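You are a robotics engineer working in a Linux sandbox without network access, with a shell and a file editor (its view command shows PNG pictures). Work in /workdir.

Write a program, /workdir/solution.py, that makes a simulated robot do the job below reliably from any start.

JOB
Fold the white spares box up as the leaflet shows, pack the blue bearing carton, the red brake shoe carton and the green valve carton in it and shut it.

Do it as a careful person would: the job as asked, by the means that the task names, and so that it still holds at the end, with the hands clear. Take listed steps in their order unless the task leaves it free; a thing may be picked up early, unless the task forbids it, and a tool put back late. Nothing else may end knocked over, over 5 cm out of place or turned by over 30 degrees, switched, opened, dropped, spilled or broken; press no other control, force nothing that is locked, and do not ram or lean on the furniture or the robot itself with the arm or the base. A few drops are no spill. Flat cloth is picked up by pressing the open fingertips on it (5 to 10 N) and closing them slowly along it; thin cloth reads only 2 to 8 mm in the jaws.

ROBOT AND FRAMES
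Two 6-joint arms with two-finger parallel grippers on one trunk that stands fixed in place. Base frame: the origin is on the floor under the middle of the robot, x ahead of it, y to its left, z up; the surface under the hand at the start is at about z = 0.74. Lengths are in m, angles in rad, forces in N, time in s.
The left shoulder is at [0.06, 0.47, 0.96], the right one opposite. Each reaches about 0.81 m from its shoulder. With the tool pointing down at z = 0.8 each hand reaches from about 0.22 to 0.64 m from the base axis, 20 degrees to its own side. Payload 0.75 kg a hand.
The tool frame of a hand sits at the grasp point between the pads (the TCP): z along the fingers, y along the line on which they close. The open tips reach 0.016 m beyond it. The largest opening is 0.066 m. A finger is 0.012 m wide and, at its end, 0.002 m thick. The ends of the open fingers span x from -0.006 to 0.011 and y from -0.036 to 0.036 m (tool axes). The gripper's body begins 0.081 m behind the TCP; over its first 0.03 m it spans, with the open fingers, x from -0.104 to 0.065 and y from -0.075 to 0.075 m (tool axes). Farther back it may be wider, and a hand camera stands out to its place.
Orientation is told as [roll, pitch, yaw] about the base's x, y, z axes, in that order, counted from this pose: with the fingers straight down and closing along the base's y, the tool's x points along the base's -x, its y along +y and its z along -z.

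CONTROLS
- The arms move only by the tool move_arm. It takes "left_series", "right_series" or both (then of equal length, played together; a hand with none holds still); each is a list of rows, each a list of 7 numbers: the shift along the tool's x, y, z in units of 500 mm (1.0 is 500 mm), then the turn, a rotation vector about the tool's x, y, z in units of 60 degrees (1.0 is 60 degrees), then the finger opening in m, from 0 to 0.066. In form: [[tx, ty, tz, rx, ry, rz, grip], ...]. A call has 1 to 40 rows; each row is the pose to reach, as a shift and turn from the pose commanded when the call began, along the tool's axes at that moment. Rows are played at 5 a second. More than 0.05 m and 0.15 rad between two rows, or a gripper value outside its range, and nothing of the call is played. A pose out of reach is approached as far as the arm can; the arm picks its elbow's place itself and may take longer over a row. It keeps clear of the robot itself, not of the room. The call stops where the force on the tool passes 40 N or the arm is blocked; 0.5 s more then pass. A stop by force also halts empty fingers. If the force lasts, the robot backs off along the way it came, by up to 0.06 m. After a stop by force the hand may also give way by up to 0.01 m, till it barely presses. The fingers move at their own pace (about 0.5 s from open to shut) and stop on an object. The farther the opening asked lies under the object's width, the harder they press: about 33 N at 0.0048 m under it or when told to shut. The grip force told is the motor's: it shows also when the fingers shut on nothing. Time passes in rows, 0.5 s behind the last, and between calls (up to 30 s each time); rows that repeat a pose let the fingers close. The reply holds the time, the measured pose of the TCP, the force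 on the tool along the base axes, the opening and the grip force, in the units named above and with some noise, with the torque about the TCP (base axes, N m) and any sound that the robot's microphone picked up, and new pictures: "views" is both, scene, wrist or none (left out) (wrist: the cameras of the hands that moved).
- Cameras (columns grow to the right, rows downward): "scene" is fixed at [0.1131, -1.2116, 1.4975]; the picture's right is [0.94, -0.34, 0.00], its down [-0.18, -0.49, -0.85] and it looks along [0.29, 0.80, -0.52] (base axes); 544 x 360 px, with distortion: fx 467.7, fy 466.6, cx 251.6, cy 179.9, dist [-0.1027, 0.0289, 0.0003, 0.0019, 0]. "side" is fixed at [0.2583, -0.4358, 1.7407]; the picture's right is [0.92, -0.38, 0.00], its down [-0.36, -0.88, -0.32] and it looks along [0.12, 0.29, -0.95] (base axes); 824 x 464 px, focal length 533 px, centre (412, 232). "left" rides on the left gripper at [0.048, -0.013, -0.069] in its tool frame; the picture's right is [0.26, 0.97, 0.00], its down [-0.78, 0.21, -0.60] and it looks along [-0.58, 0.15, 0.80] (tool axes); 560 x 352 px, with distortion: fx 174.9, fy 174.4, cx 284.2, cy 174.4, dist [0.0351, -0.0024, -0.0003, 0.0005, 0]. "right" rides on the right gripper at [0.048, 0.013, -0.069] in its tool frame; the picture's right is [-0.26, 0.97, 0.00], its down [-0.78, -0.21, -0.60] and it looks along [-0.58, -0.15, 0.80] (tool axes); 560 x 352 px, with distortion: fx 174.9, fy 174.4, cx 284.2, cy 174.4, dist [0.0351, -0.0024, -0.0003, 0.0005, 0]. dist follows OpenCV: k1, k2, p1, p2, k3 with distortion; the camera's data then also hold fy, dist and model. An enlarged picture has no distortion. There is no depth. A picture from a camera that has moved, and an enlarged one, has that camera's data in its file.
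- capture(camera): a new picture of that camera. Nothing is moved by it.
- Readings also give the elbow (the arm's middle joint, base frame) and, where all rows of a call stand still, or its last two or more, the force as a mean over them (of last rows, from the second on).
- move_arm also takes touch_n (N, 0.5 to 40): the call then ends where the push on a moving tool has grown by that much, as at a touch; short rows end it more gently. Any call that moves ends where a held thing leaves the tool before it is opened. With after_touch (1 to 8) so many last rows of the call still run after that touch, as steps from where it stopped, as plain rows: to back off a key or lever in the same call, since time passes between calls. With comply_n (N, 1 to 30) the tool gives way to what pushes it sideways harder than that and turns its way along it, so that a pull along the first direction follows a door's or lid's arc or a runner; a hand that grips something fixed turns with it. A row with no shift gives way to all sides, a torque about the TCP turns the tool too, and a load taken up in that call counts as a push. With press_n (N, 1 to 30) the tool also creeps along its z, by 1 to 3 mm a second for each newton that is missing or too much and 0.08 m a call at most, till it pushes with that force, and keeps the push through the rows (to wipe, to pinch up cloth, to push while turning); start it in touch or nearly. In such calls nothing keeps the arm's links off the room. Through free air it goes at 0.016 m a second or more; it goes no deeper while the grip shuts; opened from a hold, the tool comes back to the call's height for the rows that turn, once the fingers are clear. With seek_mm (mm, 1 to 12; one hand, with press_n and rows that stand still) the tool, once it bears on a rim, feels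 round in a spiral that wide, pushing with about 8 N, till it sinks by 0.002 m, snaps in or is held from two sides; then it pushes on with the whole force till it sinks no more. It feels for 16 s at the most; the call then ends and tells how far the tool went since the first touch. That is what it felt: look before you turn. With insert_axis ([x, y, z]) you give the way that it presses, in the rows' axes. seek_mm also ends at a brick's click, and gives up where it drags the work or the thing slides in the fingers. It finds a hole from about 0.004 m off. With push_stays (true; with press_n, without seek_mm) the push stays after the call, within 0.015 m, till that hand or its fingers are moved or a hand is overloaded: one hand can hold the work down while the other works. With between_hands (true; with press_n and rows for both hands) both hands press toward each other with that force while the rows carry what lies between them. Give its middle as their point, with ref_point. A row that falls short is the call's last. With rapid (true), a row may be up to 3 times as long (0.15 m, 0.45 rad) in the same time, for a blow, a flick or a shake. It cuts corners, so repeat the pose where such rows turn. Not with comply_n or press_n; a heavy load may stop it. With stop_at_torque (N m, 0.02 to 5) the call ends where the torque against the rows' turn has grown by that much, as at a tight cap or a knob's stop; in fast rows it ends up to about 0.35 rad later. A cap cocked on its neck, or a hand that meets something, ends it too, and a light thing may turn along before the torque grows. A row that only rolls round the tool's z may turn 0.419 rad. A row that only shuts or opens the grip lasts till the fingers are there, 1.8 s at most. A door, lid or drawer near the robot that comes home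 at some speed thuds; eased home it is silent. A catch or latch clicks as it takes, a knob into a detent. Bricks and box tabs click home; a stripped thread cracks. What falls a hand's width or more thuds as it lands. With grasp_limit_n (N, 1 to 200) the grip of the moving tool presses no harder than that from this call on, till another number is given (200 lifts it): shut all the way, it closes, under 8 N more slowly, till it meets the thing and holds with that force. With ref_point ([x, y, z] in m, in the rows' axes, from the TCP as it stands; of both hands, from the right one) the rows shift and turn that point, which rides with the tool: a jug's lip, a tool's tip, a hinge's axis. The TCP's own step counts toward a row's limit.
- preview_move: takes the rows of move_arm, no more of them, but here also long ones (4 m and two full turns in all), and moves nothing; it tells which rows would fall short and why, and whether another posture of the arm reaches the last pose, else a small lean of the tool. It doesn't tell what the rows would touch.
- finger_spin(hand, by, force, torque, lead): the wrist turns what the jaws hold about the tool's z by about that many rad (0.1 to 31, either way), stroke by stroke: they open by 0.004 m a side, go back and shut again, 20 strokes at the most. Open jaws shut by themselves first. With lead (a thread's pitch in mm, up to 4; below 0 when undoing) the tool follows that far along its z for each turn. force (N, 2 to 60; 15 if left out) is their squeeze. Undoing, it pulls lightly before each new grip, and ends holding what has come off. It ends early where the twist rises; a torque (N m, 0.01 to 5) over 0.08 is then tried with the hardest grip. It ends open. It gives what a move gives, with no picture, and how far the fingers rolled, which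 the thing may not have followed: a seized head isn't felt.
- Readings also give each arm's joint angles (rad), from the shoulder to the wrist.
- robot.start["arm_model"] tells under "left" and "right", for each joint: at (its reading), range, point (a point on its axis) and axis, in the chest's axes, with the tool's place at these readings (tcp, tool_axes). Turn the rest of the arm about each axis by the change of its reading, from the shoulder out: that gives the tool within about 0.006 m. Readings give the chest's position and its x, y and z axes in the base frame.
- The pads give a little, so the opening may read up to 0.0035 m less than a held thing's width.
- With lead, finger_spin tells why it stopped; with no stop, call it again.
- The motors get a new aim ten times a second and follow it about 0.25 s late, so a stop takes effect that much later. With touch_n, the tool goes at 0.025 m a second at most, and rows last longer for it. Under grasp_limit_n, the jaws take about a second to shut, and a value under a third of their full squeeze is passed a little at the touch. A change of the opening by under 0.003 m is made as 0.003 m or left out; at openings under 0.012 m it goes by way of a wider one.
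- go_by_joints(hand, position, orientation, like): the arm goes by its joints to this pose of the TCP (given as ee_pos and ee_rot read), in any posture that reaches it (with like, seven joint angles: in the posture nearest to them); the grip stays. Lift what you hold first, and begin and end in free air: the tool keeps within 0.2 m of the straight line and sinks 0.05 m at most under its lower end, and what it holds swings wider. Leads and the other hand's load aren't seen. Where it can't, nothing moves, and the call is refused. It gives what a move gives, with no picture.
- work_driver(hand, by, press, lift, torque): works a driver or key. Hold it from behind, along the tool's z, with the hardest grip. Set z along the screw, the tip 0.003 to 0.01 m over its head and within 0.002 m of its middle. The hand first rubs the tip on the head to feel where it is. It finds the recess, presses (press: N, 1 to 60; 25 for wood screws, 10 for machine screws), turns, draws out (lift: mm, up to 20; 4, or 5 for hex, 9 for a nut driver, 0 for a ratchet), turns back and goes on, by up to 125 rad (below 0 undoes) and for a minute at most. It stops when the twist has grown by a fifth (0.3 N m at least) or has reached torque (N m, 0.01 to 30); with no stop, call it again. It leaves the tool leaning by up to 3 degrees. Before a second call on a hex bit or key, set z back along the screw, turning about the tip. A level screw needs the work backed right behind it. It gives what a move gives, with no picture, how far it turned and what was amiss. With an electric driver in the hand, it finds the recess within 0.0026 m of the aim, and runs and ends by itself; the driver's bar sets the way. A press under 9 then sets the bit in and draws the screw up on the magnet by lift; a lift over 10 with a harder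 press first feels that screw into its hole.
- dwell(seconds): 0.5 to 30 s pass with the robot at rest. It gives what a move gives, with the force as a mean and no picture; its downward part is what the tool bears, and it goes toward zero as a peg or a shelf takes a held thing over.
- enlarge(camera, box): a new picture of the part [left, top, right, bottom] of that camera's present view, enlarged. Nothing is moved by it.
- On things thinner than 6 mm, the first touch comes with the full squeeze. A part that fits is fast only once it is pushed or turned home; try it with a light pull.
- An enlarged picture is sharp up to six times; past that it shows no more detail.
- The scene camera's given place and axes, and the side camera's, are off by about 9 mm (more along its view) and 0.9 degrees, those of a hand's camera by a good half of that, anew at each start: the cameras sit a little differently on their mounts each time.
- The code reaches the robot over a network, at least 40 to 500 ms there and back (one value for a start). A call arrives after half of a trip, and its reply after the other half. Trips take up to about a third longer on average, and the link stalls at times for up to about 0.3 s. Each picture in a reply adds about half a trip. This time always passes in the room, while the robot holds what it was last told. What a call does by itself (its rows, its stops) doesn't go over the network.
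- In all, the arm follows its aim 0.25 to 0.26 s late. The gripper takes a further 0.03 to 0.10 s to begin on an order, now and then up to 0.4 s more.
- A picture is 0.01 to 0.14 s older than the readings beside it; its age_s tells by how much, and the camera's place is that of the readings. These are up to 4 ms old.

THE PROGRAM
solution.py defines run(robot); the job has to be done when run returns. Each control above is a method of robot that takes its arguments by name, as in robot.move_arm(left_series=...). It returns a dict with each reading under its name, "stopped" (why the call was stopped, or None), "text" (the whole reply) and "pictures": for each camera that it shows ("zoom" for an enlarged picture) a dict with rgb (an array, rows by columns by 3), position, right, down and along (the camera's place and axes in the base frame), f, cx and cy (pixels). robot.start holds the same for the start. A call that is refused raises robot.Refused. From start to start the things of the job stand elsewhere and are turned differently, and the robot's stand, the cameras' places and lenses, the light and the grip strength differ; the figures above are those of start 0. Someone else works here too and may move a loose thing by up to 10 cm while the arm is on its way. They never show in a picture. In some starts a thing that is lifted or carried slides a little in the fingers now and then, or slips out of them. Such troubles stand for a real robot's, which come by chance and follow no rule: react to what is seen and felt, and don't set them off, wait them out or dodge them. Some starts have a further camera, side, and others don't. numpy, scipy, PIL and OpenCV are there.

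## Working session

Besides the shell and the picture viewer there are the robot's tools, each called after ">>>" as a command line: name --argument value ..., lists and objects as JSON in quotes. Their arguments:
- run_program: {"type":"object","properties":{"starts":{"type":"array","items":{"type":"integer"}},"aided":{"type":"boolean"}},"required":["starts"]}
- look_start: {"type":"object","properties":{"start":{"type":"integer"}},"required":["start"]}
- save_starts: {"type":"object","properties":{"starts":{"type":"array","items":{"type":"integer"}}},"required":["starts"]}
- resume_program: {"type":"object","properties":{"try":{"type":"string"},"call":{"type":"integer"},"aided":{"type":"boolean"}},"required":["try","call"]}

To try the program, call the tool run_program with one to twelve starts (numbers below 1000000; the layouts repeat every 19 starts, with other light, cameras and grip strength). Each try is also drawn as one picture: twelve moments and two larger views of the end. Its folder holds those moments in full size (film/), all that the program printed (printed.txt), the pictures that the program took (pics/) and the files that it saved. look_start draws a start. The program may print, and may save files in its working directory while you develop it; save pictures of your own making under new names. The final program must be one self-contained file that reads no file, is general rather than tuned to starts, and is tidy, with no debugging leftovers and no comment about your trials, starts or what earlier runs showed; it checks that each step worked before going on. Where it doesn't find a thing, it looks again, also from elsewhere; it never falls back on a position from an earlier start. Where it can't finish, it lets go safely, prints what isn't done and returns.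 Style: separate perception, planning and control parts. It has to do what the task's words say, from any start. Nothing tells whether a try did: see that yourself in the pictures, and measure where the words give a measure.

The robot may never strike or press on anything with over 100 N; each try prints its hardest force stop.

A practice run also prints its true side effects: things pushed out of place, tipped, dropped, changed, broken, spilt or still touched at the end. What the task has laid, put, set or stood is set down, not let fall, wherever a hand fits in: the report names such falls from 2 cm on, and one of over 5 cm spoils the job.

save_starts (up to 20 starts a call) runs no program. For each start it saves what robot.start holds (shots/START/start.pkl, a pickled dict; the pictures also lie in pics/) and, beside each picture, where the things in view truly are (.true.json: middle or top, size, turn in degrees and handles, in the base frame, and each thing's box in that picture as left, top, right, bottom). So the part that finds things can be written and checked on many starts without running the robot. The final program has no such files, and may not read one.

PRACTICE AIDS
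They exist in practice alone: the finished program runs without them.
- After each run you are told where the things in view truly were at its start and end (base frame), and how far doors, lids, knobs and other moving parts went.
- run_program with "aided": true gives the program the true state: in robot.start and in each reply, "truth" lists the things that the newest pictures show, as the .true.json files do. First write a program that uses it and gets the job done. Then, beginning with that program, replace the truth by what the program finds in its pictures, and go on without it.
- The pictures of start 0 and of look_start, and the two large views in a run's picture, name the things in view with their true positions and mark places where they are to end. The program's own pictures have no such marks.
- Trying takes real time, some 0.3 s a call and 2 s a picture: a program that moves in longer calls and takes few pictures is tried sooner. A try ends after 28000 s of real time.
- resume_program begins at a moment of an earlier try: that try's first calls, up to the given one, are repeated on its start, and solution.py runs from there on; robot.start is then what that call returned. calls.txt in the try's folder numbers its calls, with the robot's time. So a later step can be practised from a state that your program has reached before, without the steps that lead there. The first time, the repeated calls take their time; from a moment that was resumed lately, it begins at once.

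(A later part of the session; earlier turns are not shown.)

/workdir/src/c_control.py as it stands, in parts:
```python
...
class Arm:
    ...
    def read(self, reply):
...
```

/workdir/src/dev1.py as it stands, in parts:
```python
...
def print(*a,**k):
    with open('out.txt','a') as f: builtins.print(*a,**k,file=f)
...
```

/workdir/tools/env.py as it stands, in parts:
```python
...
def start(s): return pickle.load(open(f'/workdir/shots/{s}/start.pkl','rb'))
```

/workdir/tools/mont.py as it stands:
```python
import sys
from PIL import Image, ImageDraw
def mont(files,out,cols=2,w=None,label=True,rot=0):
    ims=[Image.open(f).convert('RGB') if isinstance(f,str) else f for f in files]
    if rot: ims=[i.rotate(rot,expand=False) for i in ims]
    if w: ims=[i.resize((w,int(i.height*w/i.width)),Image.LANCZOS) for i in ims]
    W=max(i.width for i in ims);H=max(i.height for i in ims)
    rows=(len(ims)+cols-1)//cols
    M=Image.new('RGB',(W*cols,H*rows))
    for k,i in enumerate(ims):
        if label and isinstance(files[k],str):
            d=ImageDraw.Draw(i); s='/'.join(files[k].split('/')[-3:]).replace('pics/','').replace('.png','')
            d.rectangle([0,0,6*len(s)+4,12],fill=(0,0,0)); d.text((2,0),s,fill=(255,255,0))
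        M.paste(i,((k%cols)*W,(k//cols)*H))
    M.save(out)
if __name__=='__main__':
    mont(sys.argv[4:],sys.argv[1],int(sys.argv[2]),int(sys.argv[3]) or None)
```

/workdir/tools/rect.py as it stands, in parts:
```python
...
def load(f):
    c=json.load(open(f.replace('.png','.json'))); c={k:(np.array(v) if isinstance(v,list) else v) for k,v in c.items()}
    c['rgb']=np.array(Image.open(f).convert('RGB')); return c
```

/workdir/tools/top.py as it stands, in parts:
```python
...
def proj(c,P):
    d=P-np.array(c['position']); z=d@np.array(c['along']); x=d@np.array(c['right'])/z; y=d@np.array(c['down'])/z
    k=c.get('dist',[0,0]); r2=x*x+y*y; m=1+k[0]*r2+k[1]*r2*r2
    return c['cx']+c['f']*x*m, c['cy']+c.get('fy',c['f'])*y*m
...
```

View /workdir/v/a.png

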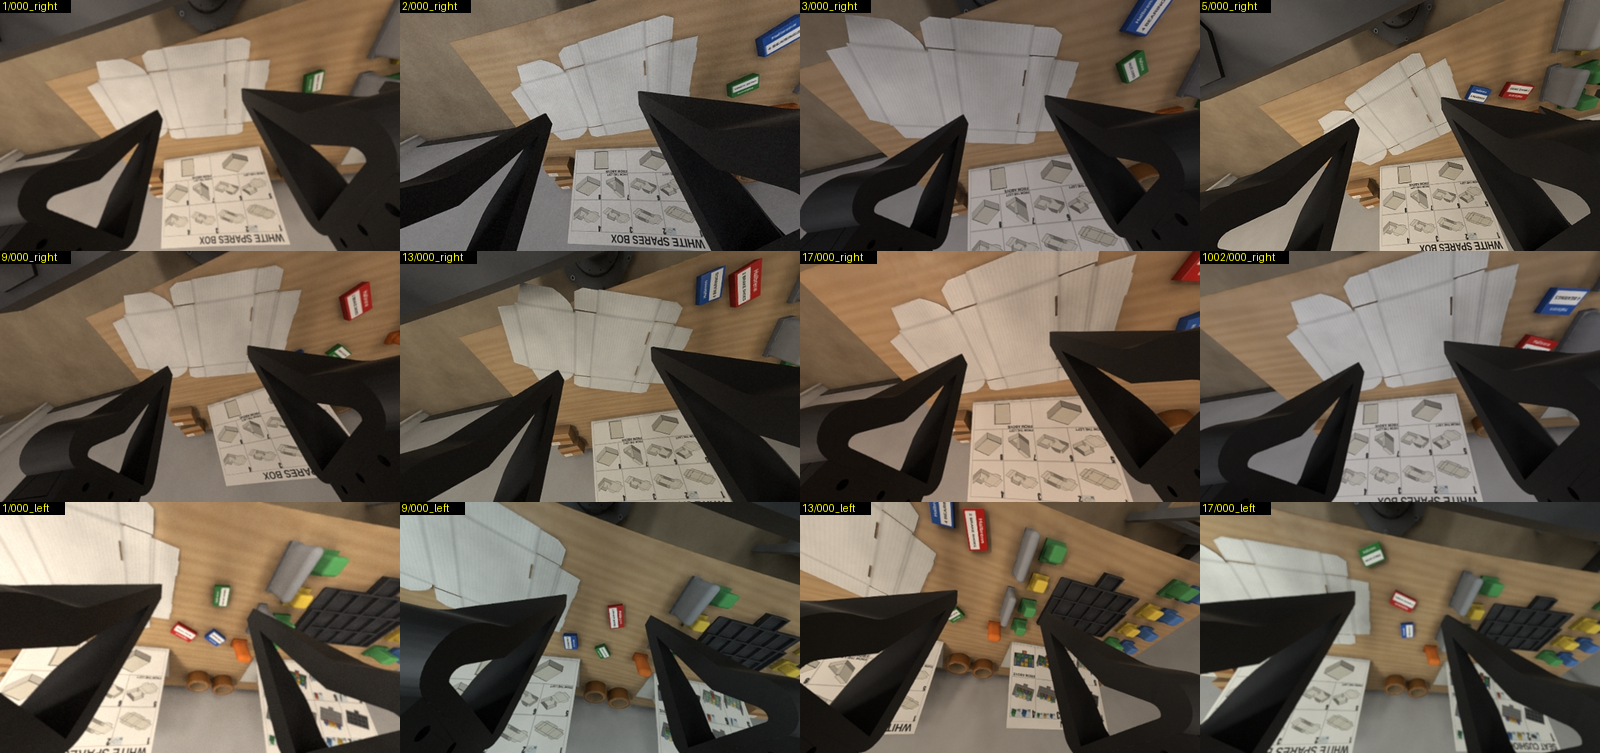

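View /workdir/v/b.png

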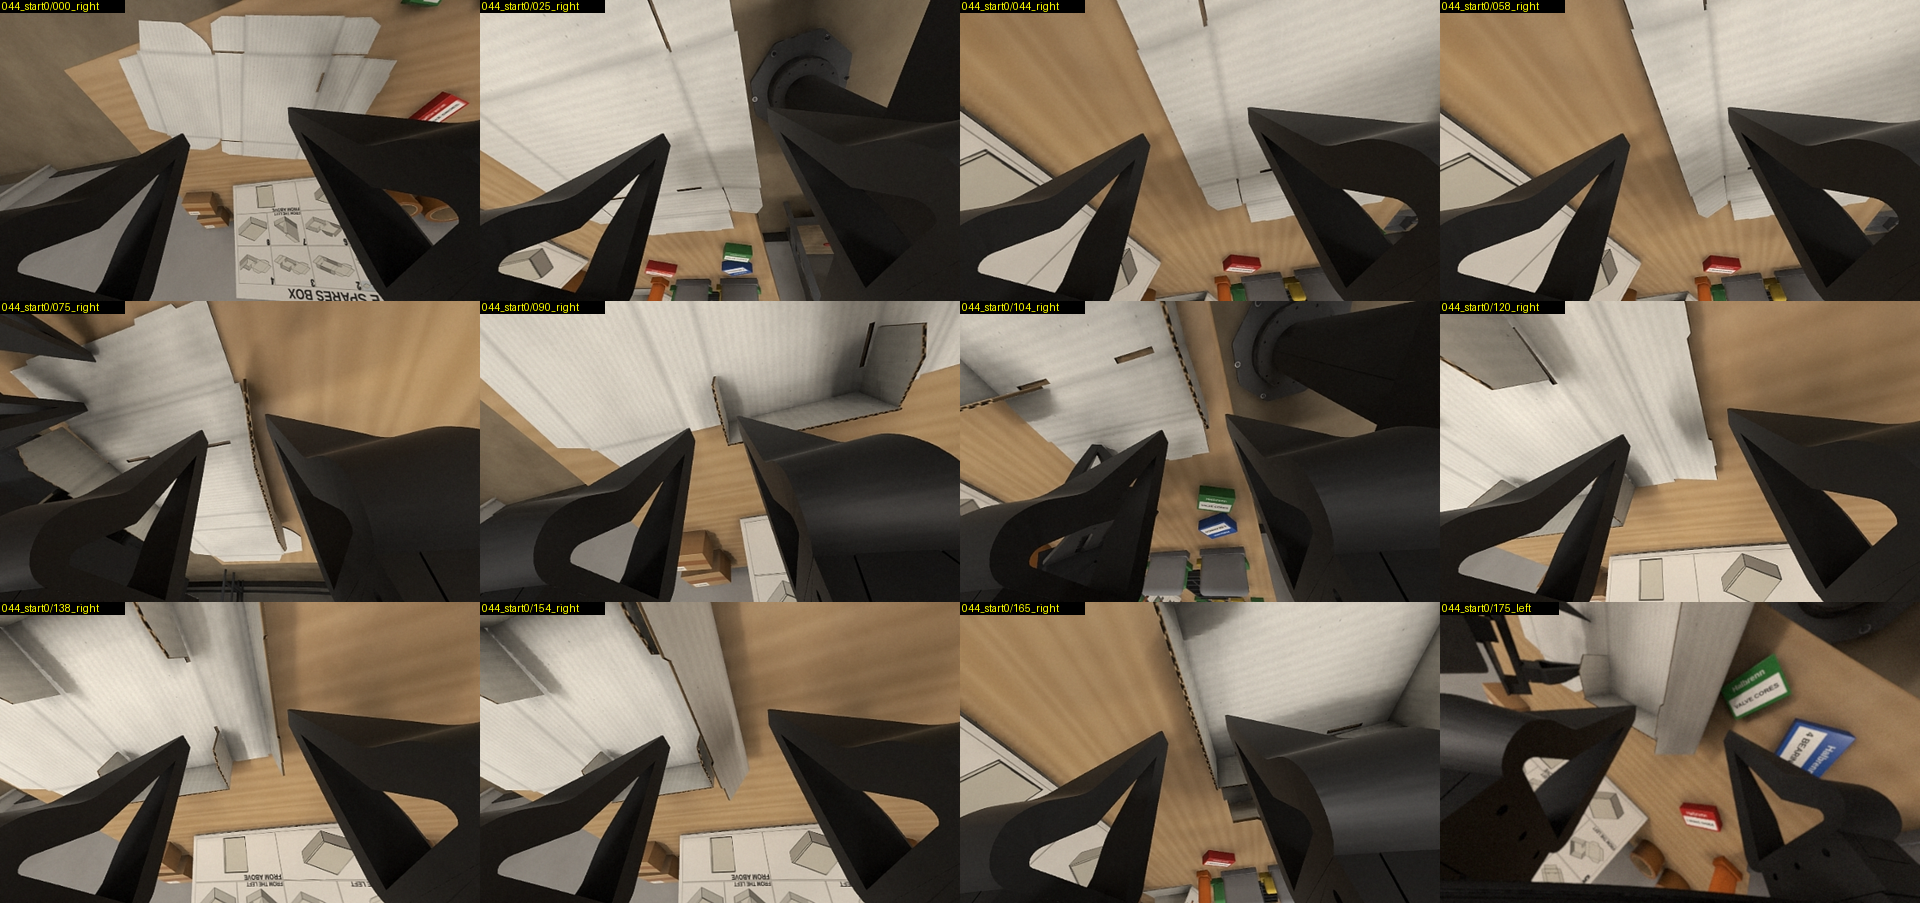

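```bash
cd /workdir && cat tools/top.py tools/rect.py; python3 - <<'E'
import json,glob,numpy as np
from PIL import Image
print(Image.open('/workdir/runs/048_start0/pics/317_zoom.png').size, open('/workdir/runs/048_start0/pics/317_zoom.json').read()[:400])
for s in (0,13):
    T={}
    for f in glob.glob(f'/workdir/shots/{s}/pics/*.true.json'):
        for t in json.load(open(f))['things']:
            if 'spares box ' not in t['name']: T[(t['name'],tuple(t.get('centre',t.get('top'))))]=t.get('size')
    print(s,[(k[0],k[1][:2]) for k in T if k[1][1]<0.4])
E
```

```text
import sys,pickle,json,numpy as np,cv2
def proj(c,P):
    d=P-np.array(c['position']); z=d@np.array(c['along']); x=d@np.array(c['right'])/z; y=d@np.array(c['down'])/z
    k=c.get('dist',[0,0]); r2=x*x+y*y; m=1+k[0]*r2+k[1]*r2*r2
    return c['cx']+c['f']*x*m, c['cy']+c.get('fy',c['f'])*y*m
S=250; ims=[]
for s in range(19):
    st=pickle.load(open(f'shots/{s}/start.pkl','rb')); c=st['pictures']['side']
    xs=0.9-np.arange(int(.78*S))/S; ys=0.45-np.arange(int(1.25*S))/S
    P=np.stack(np.broadcast_arrays(xs[:,None],ys[None,:],0.74),-1); u,v=proj(c,P)
    im=cv2.remap(np.array(c['rgb'],np.uint8),u.astype('f4'),v.astype('f4'),cv2.INTER_LINEAR)[:,:,::-1].copy()
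    px=lambda x,y:(int((0.45-y)*S),int((0.9-x)*S))
    cv2.rectangle(im,px(0.553,0.004),px(0.247,-0.522),(0,255,0),1); cv2.putText(im,str(s),(2,14),0,.5,(0,255,255),1)
    ims.append(im)
ims.append(ims[0]*0)
cv2.imwrite('v/a.png',np.vstack([np.hstack(ims[i:i+5]) for i in range(0,20,5)]))
import numpy as np, json, cv2
from PIL import Image
def load(f):
    c=json.load(open(f.replace('.png','.json'))); c={k:(np.array(v) if isinstance(v,list) else v) for k,v in c.items()}
    c['rgb']=np.array(Image.open(f).convert('RGB')); return c
(824, 464) {"position": [0.2583, -0.4358, 1.7407], "right": [0.9233, -0.3841, 0.0], "down": [-0.3641, -0.8753, -0.3181], "along": [0.1222, 0.2937, -0.9481], "f": 2176.8, "cx": 524.5, "cy": 483.6, "age_s": 0.126}
0 [('white spares box', (0.474, -0.168)), ('blue bearing carton', (0.361, 0.139)), ('red brake shoe carton', (0.565, 0.133)), ('green valve carton', (0.342, 0.055)), ('grey hip guide', (0.385, 0.272)), ('green foam cell', (0.36, 0.345)), ('grey hip guide', (0.53, 0.272)), ('yellow foam cell', (0.443, 0.345))]
13 [('white spares box', (0.404, -0.007)), ('blue bearing carton', (0.299, 0.227)), ('red brake shoe carton', (0.319, 0.3)), ('green valve carton', (0.569, 0.26))]
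```

```bash
cd /workdir && cat > tools/layout.py <<'E'
import sys,pickle,json,glob,numpy as np,cv2
exec(open('tools/top.py').read().split('S=250')[0])
S=500
out={}
for s in range(19):
    st=pickle.load(open(f'shots/{s}/start.pkl','rb')); c=st['pictures']['side']
    xs=np.arange(0.1,0.9,1/S); ys=np.arange(-0.9,0.5,1/S)
    P=np.stack(np.broadcast_arrays(xs[:,None],ys[None,:],0.74),-1); u,v=proj(c,P)
    im=cv2.remap(cv2.GaussianBlur(np.array(c['rgb'],np.float32),(0,0),1),u.astype('f4'),v.astype('f4'),cv2.INTER_LINEAR)+2
    ch=np.log(im[...,0]/im[...,2]); ref=im[(abs(xs-.45)<.1)][:,(ys>.1)&(ys<.3)].reshape(-1,3); r=np.log(ref[:,0]/ref[:,2]); ref=np.median(ref[(r>.45)&(r<1.1)],0)
    wood=(abs(ch-np.log(ref[0]/ref[2]))<.17)&(im[...,0]>.8*ref[0])
    wood=cv2.morphologyEx(wood.astype('u1'),cv2.MORPH_OPEN,np.ones((3,3),'u1'))
    pts=P[wood>0][:,:2]
    best=None
    for a in np.radians(np.arange(-15,15,.25)):
        n=np.array([np.cos(a),np.sin(a)]); d=pts@n; h=np.histogram(d,np.arange(0.1,0.4,.002))[0]; cs=np.cumsum(np.r_[0,h]); e=cs[10:]-2*cs[5:-5]+cs[:-10]
        if best is None or e.max()>best[0]: best=(e.max(),a,0.11+.002*e.argmax())
    _,a,d0=best; t=np.array([-np.sin(a),np.cos(a)]); n=np.array([np.cos(a),np.sin(a)])
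    q=pts[(pts@n>d0)&(pts@n<d0+.4)]@t; e0=np.percentile(q,0.3)
    T={}
    for f in glob.glob(f'shots/{s}/pics/*.true.json'):
        for th in json.load(open(f))['things']: T[th['name']]=th
    b=T['white spares box']
    print(s,'rot %5.1f near@0 %.3f @-.3 %.3f end@.41 %.3f'%(np.degrees(a),d0/n[0],(d0+.3*n[1])/n[0],(e0-.41*t[0])/t[1]),'box',b['centre'][:2],(b['yaw'])%360-180,[T[k]['centre'][:2] for k in T if 'carton' in k and k.split()[0] in('red','green','blue')])
E
python3 tools/layout.py; sed -i 's/px(0.553,0.004),px(0.247,-0.522)/px(0.5635,-0.041),px(0.2565,-0.567)/' tools/top.py; python3 tools/top.py
```

```text
0 rot  -0.2 near@0 0.288 @-.3 0.287 end@.41 -0.600 box [0.474, -0.168] -17.0 [[0.361, 0.139], [0.565, 0.133], [0.342, 0.055]]
1 rot  -0.2 near@0 0.228 @-.3 0.227 end@.41 -0.843 box [0.399, -0.121] -7.0 [[0.57, 0.213], [0.559, 0.107], [0.418, 0.196]]
2 rot   0.0 near@0 0.232 @-.3 0.232 end@.41 -0.502 box [0.447, -0.09] 2.0 [[0.384, 0.256], [0.655, 0.271], [0.486, 0.228]]
3 rot  -1.0 near@0 0.244 @-.3 0.239 end@.41 -0.893 box [0.408, -0.093] -19.0 [[0.329, 0.227], [0.618, 0.261], [0.424, 0.23]]
4 rot   0.0 near@0 0.232 @-.3 0.232 end@.41 -0.852 box [0.382, -0.072] 12.0 [[0.297, 0.164], [0.452, 0.236], [0.654, 0.217]]
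5 rot   0.0 near@0 0.232 @-.3 0.232 end@.41 -0.888 box [0.43, -0.124] 11.0 [[0.436, 0.123], [0.467, 0.232], [0.554, 0.141]]
6 rot   0.2 near@0 0.288 @-.3 0.289 end@.41 -0.820 box [0.465, -0.078] 13.0 [[0.474, 0.309], [0.422, 0.232], [0.639, 0.15]]
7 rot  -0.5 near@0 0.228 @-.3 0.225 end@.41 -0.741 box [0.401, -0.135] 21.0 [[0.592, 0.085], [0.37, 0.16], [0.483, 0.133]]
8 rot   0.0 near@0 0.238 @-.3 0.238 end@.41 -0.800 box [0.379, -0.065] -4.0 [[0.342, 0.287], [0.615, 0.103], [0.647, 0.198]]
9 rot   0.0 near@0 0.244 @-.3 0.244 end@.41 -0.506 box [0.42, -0.123] -12.0 [[0.577, 0.089], [0.442, 0.21], [0.593, 0.209]]
10 rot  -0.2 near@0 0.232 @-.3 0.231 end@.41 -0.508 box [0.429, -0.116] -18.0 [[0.37, 0.15], [0.39, 0.242], [0.52, 0.217]]
11 rot  -0.2 near@0 0.242 @-.3 0.241 end@.41 -0.616 box [0.388, -0.193] 12.0 [[0.476, 0.068], [0.321, 0.146], [0.495, 0.155]]
12 rot   0.0 near@0 0.236 @-.3 0.236 end@.41 -0.506 box [0.399, -0.092] 10.0 [[0.573, 0.081], [0.368, 0.18], [0.508, 0.16]]
13 rot   0.0 near@0 0.230 @-.3 0.230 end@.41 -0.488 box [0.404, -0.007] -23.0 [[0.299, 0.227], [0.319, 0.3], [0.569, 0.26]]
14 rot   0.0 near@0 0.252 @-.3 0.252 end@.41 -0.798 box [0.412, -0.08] 2.0 [[0.394, 0.205], [0.492, 0.198], [0.638, 0.104]]
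15 rot   0.2 near@0 0.274 @-.3 0.275 end@.41 -0.455 box [0.451, -0.132] -6.0 [[0.444, 0.27], [0.469, 0.134], [0.58, 0.256]]
16 rot   0.0 near@0 0.232 @-.3 0.232 end@.41 -0.446 box [0.401, -0.106] -11.0 [[0.616, 0.297], [0.415, 0.164], [0.437, 0.338]]
17 rot   0.5 near@0 0.240 @-.3 0.243 end@.41 -0.605 box [0.455, -0.188] 2.0 [[0.502, 0.142], [0.394, 0.109], [0.281, 0.011]]
18 rot  -0.2 near@0 0.294 @-.3 0.293 end@.41 -0.896 box [0.452, -0.117] 5.0 [[0.409, 0.3], [0.433, 0.146], [0.6, 0.219]]
```

View /workdir/v/a.png

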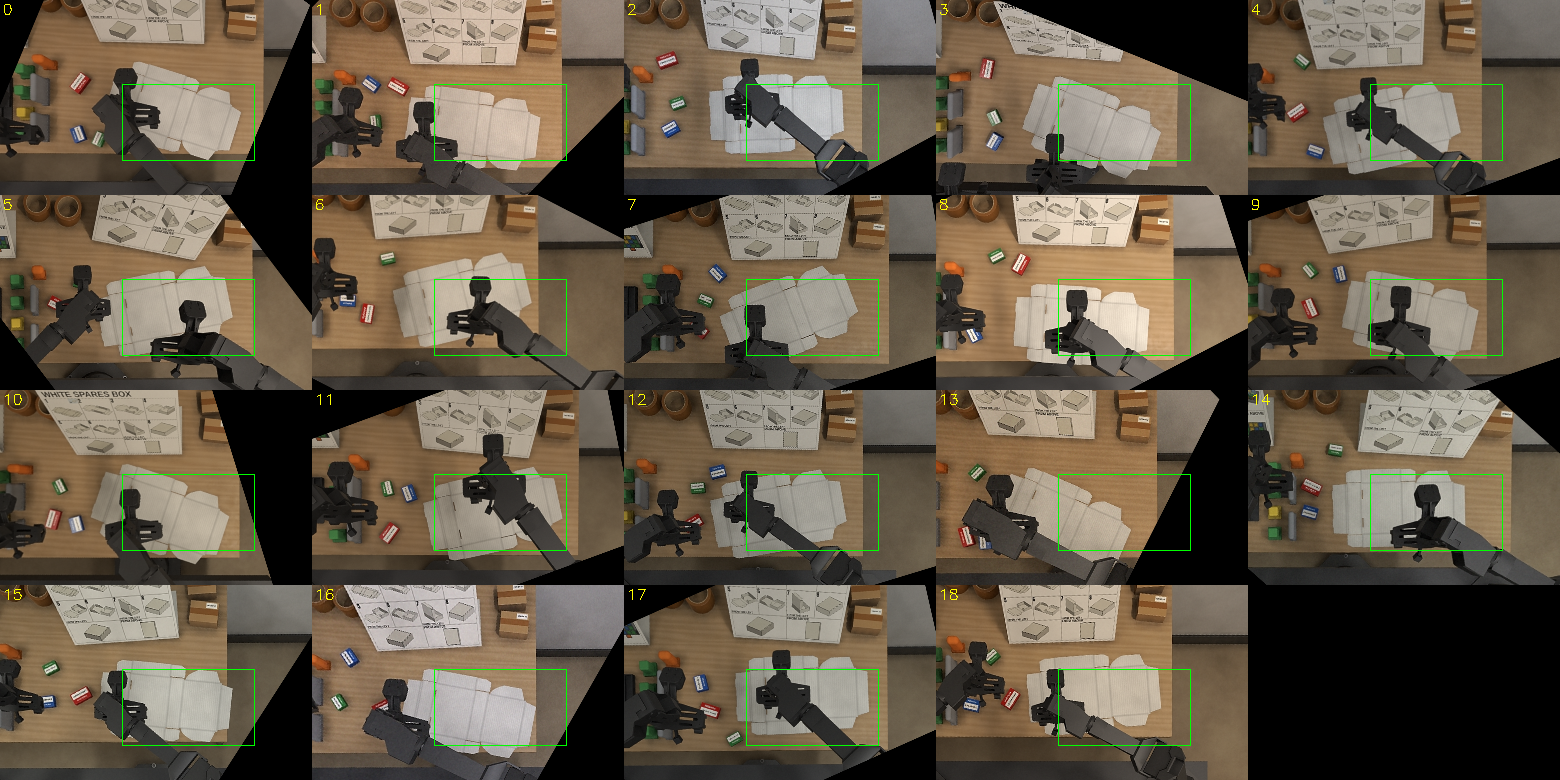

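```bash
cd /workdir && python3 - <<'E'
import sys,glob,numpy as np,cv2
sys.path.insert(0,'tools')
from rect import load
from mont import mont
from PIL import Image
def st(f):
    im=cv2.GaussianBlur(load(f)['rgb'].astype('f4'),(0,0),1.0)+1; V=im.max(2); top=np.percentile(V,90); m=V>0.55*top
    r=(im[...,2]/im[...,0])[m]; h,e=np.histogram(r,np.arange(.3,1.3,.01)); h=np.convolve(h,[1,2,3,2,1],'same'); k=e[h[:40].argmax()]; c=e[42+h[42:].argmax()]
    return im,k,c,top
for pat in ('runs/044_start0/pics/*_right.png','shots/?/pics/*_right.png','shots/1?/pics/*_left.png'):
    print([ '%.2f/%.2f/%d'%st(f)[1:] for f in sorted(glob.glob(pat))[:14]])
ims=[]
for f in ['runs/044_start0/pics/090_right.png','runs/044_start0/pics/175_left.png','shots/2/pics/000_right.png']:
    im,k,c,top=st(f); im=load(f)['rgb'].astype('f4'); W=im[...,2]-k*im[...,0]; W/=np.percentile(W,95)
    g=np.clip(W*200+30,0,255).astype('u1'); o=np.dstack([g]*3); dark=cv2.morphologyEx((cv2.blur(im.max(2),(3,3))<0.33*top).astype('u1'),cv2.MORPH_OPEN,np.ones((7,7),'u1')); o[dark>0,0]=120
    ims.append(Image.fromarray(o))
mont(ims,'v/a.png',3)
E
```

```text
['0.68/0.88/187', '0.56/0.89/203', '0.56/0.89/214', '0.56/0.89/216', '0.55/0.89/201', '0.55/0.89/218', '0.55/0.89/212', '0.55/0.89/202', '0.56/0.88/182', '0.56/0.89/223', '0.56/0.89/214', '0.68/0.89/226', '0.56/0.89/179', '0.55/0.89/194']
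['0.68/0.88/187', '0.52/0.82/208', '0.61/0.97/167', '0.60/0.95/152', '0.56/0.89/165', '0.52/0.84/182', '0.67/0.89/164', '0.57/0.90/184', '0.55/0.88/182', '0.63/0.83/172']
['0.51/0.81/213', '0.58/0.92/170', '0.54/0.86/201', '0.52/0.82/184', '0.62/0.95/168', '0.57/0.89/200', '0.64/0.99/178', '0.60/0.94/176', '0.53/0.83/207', '0.55/0.86/204']
```

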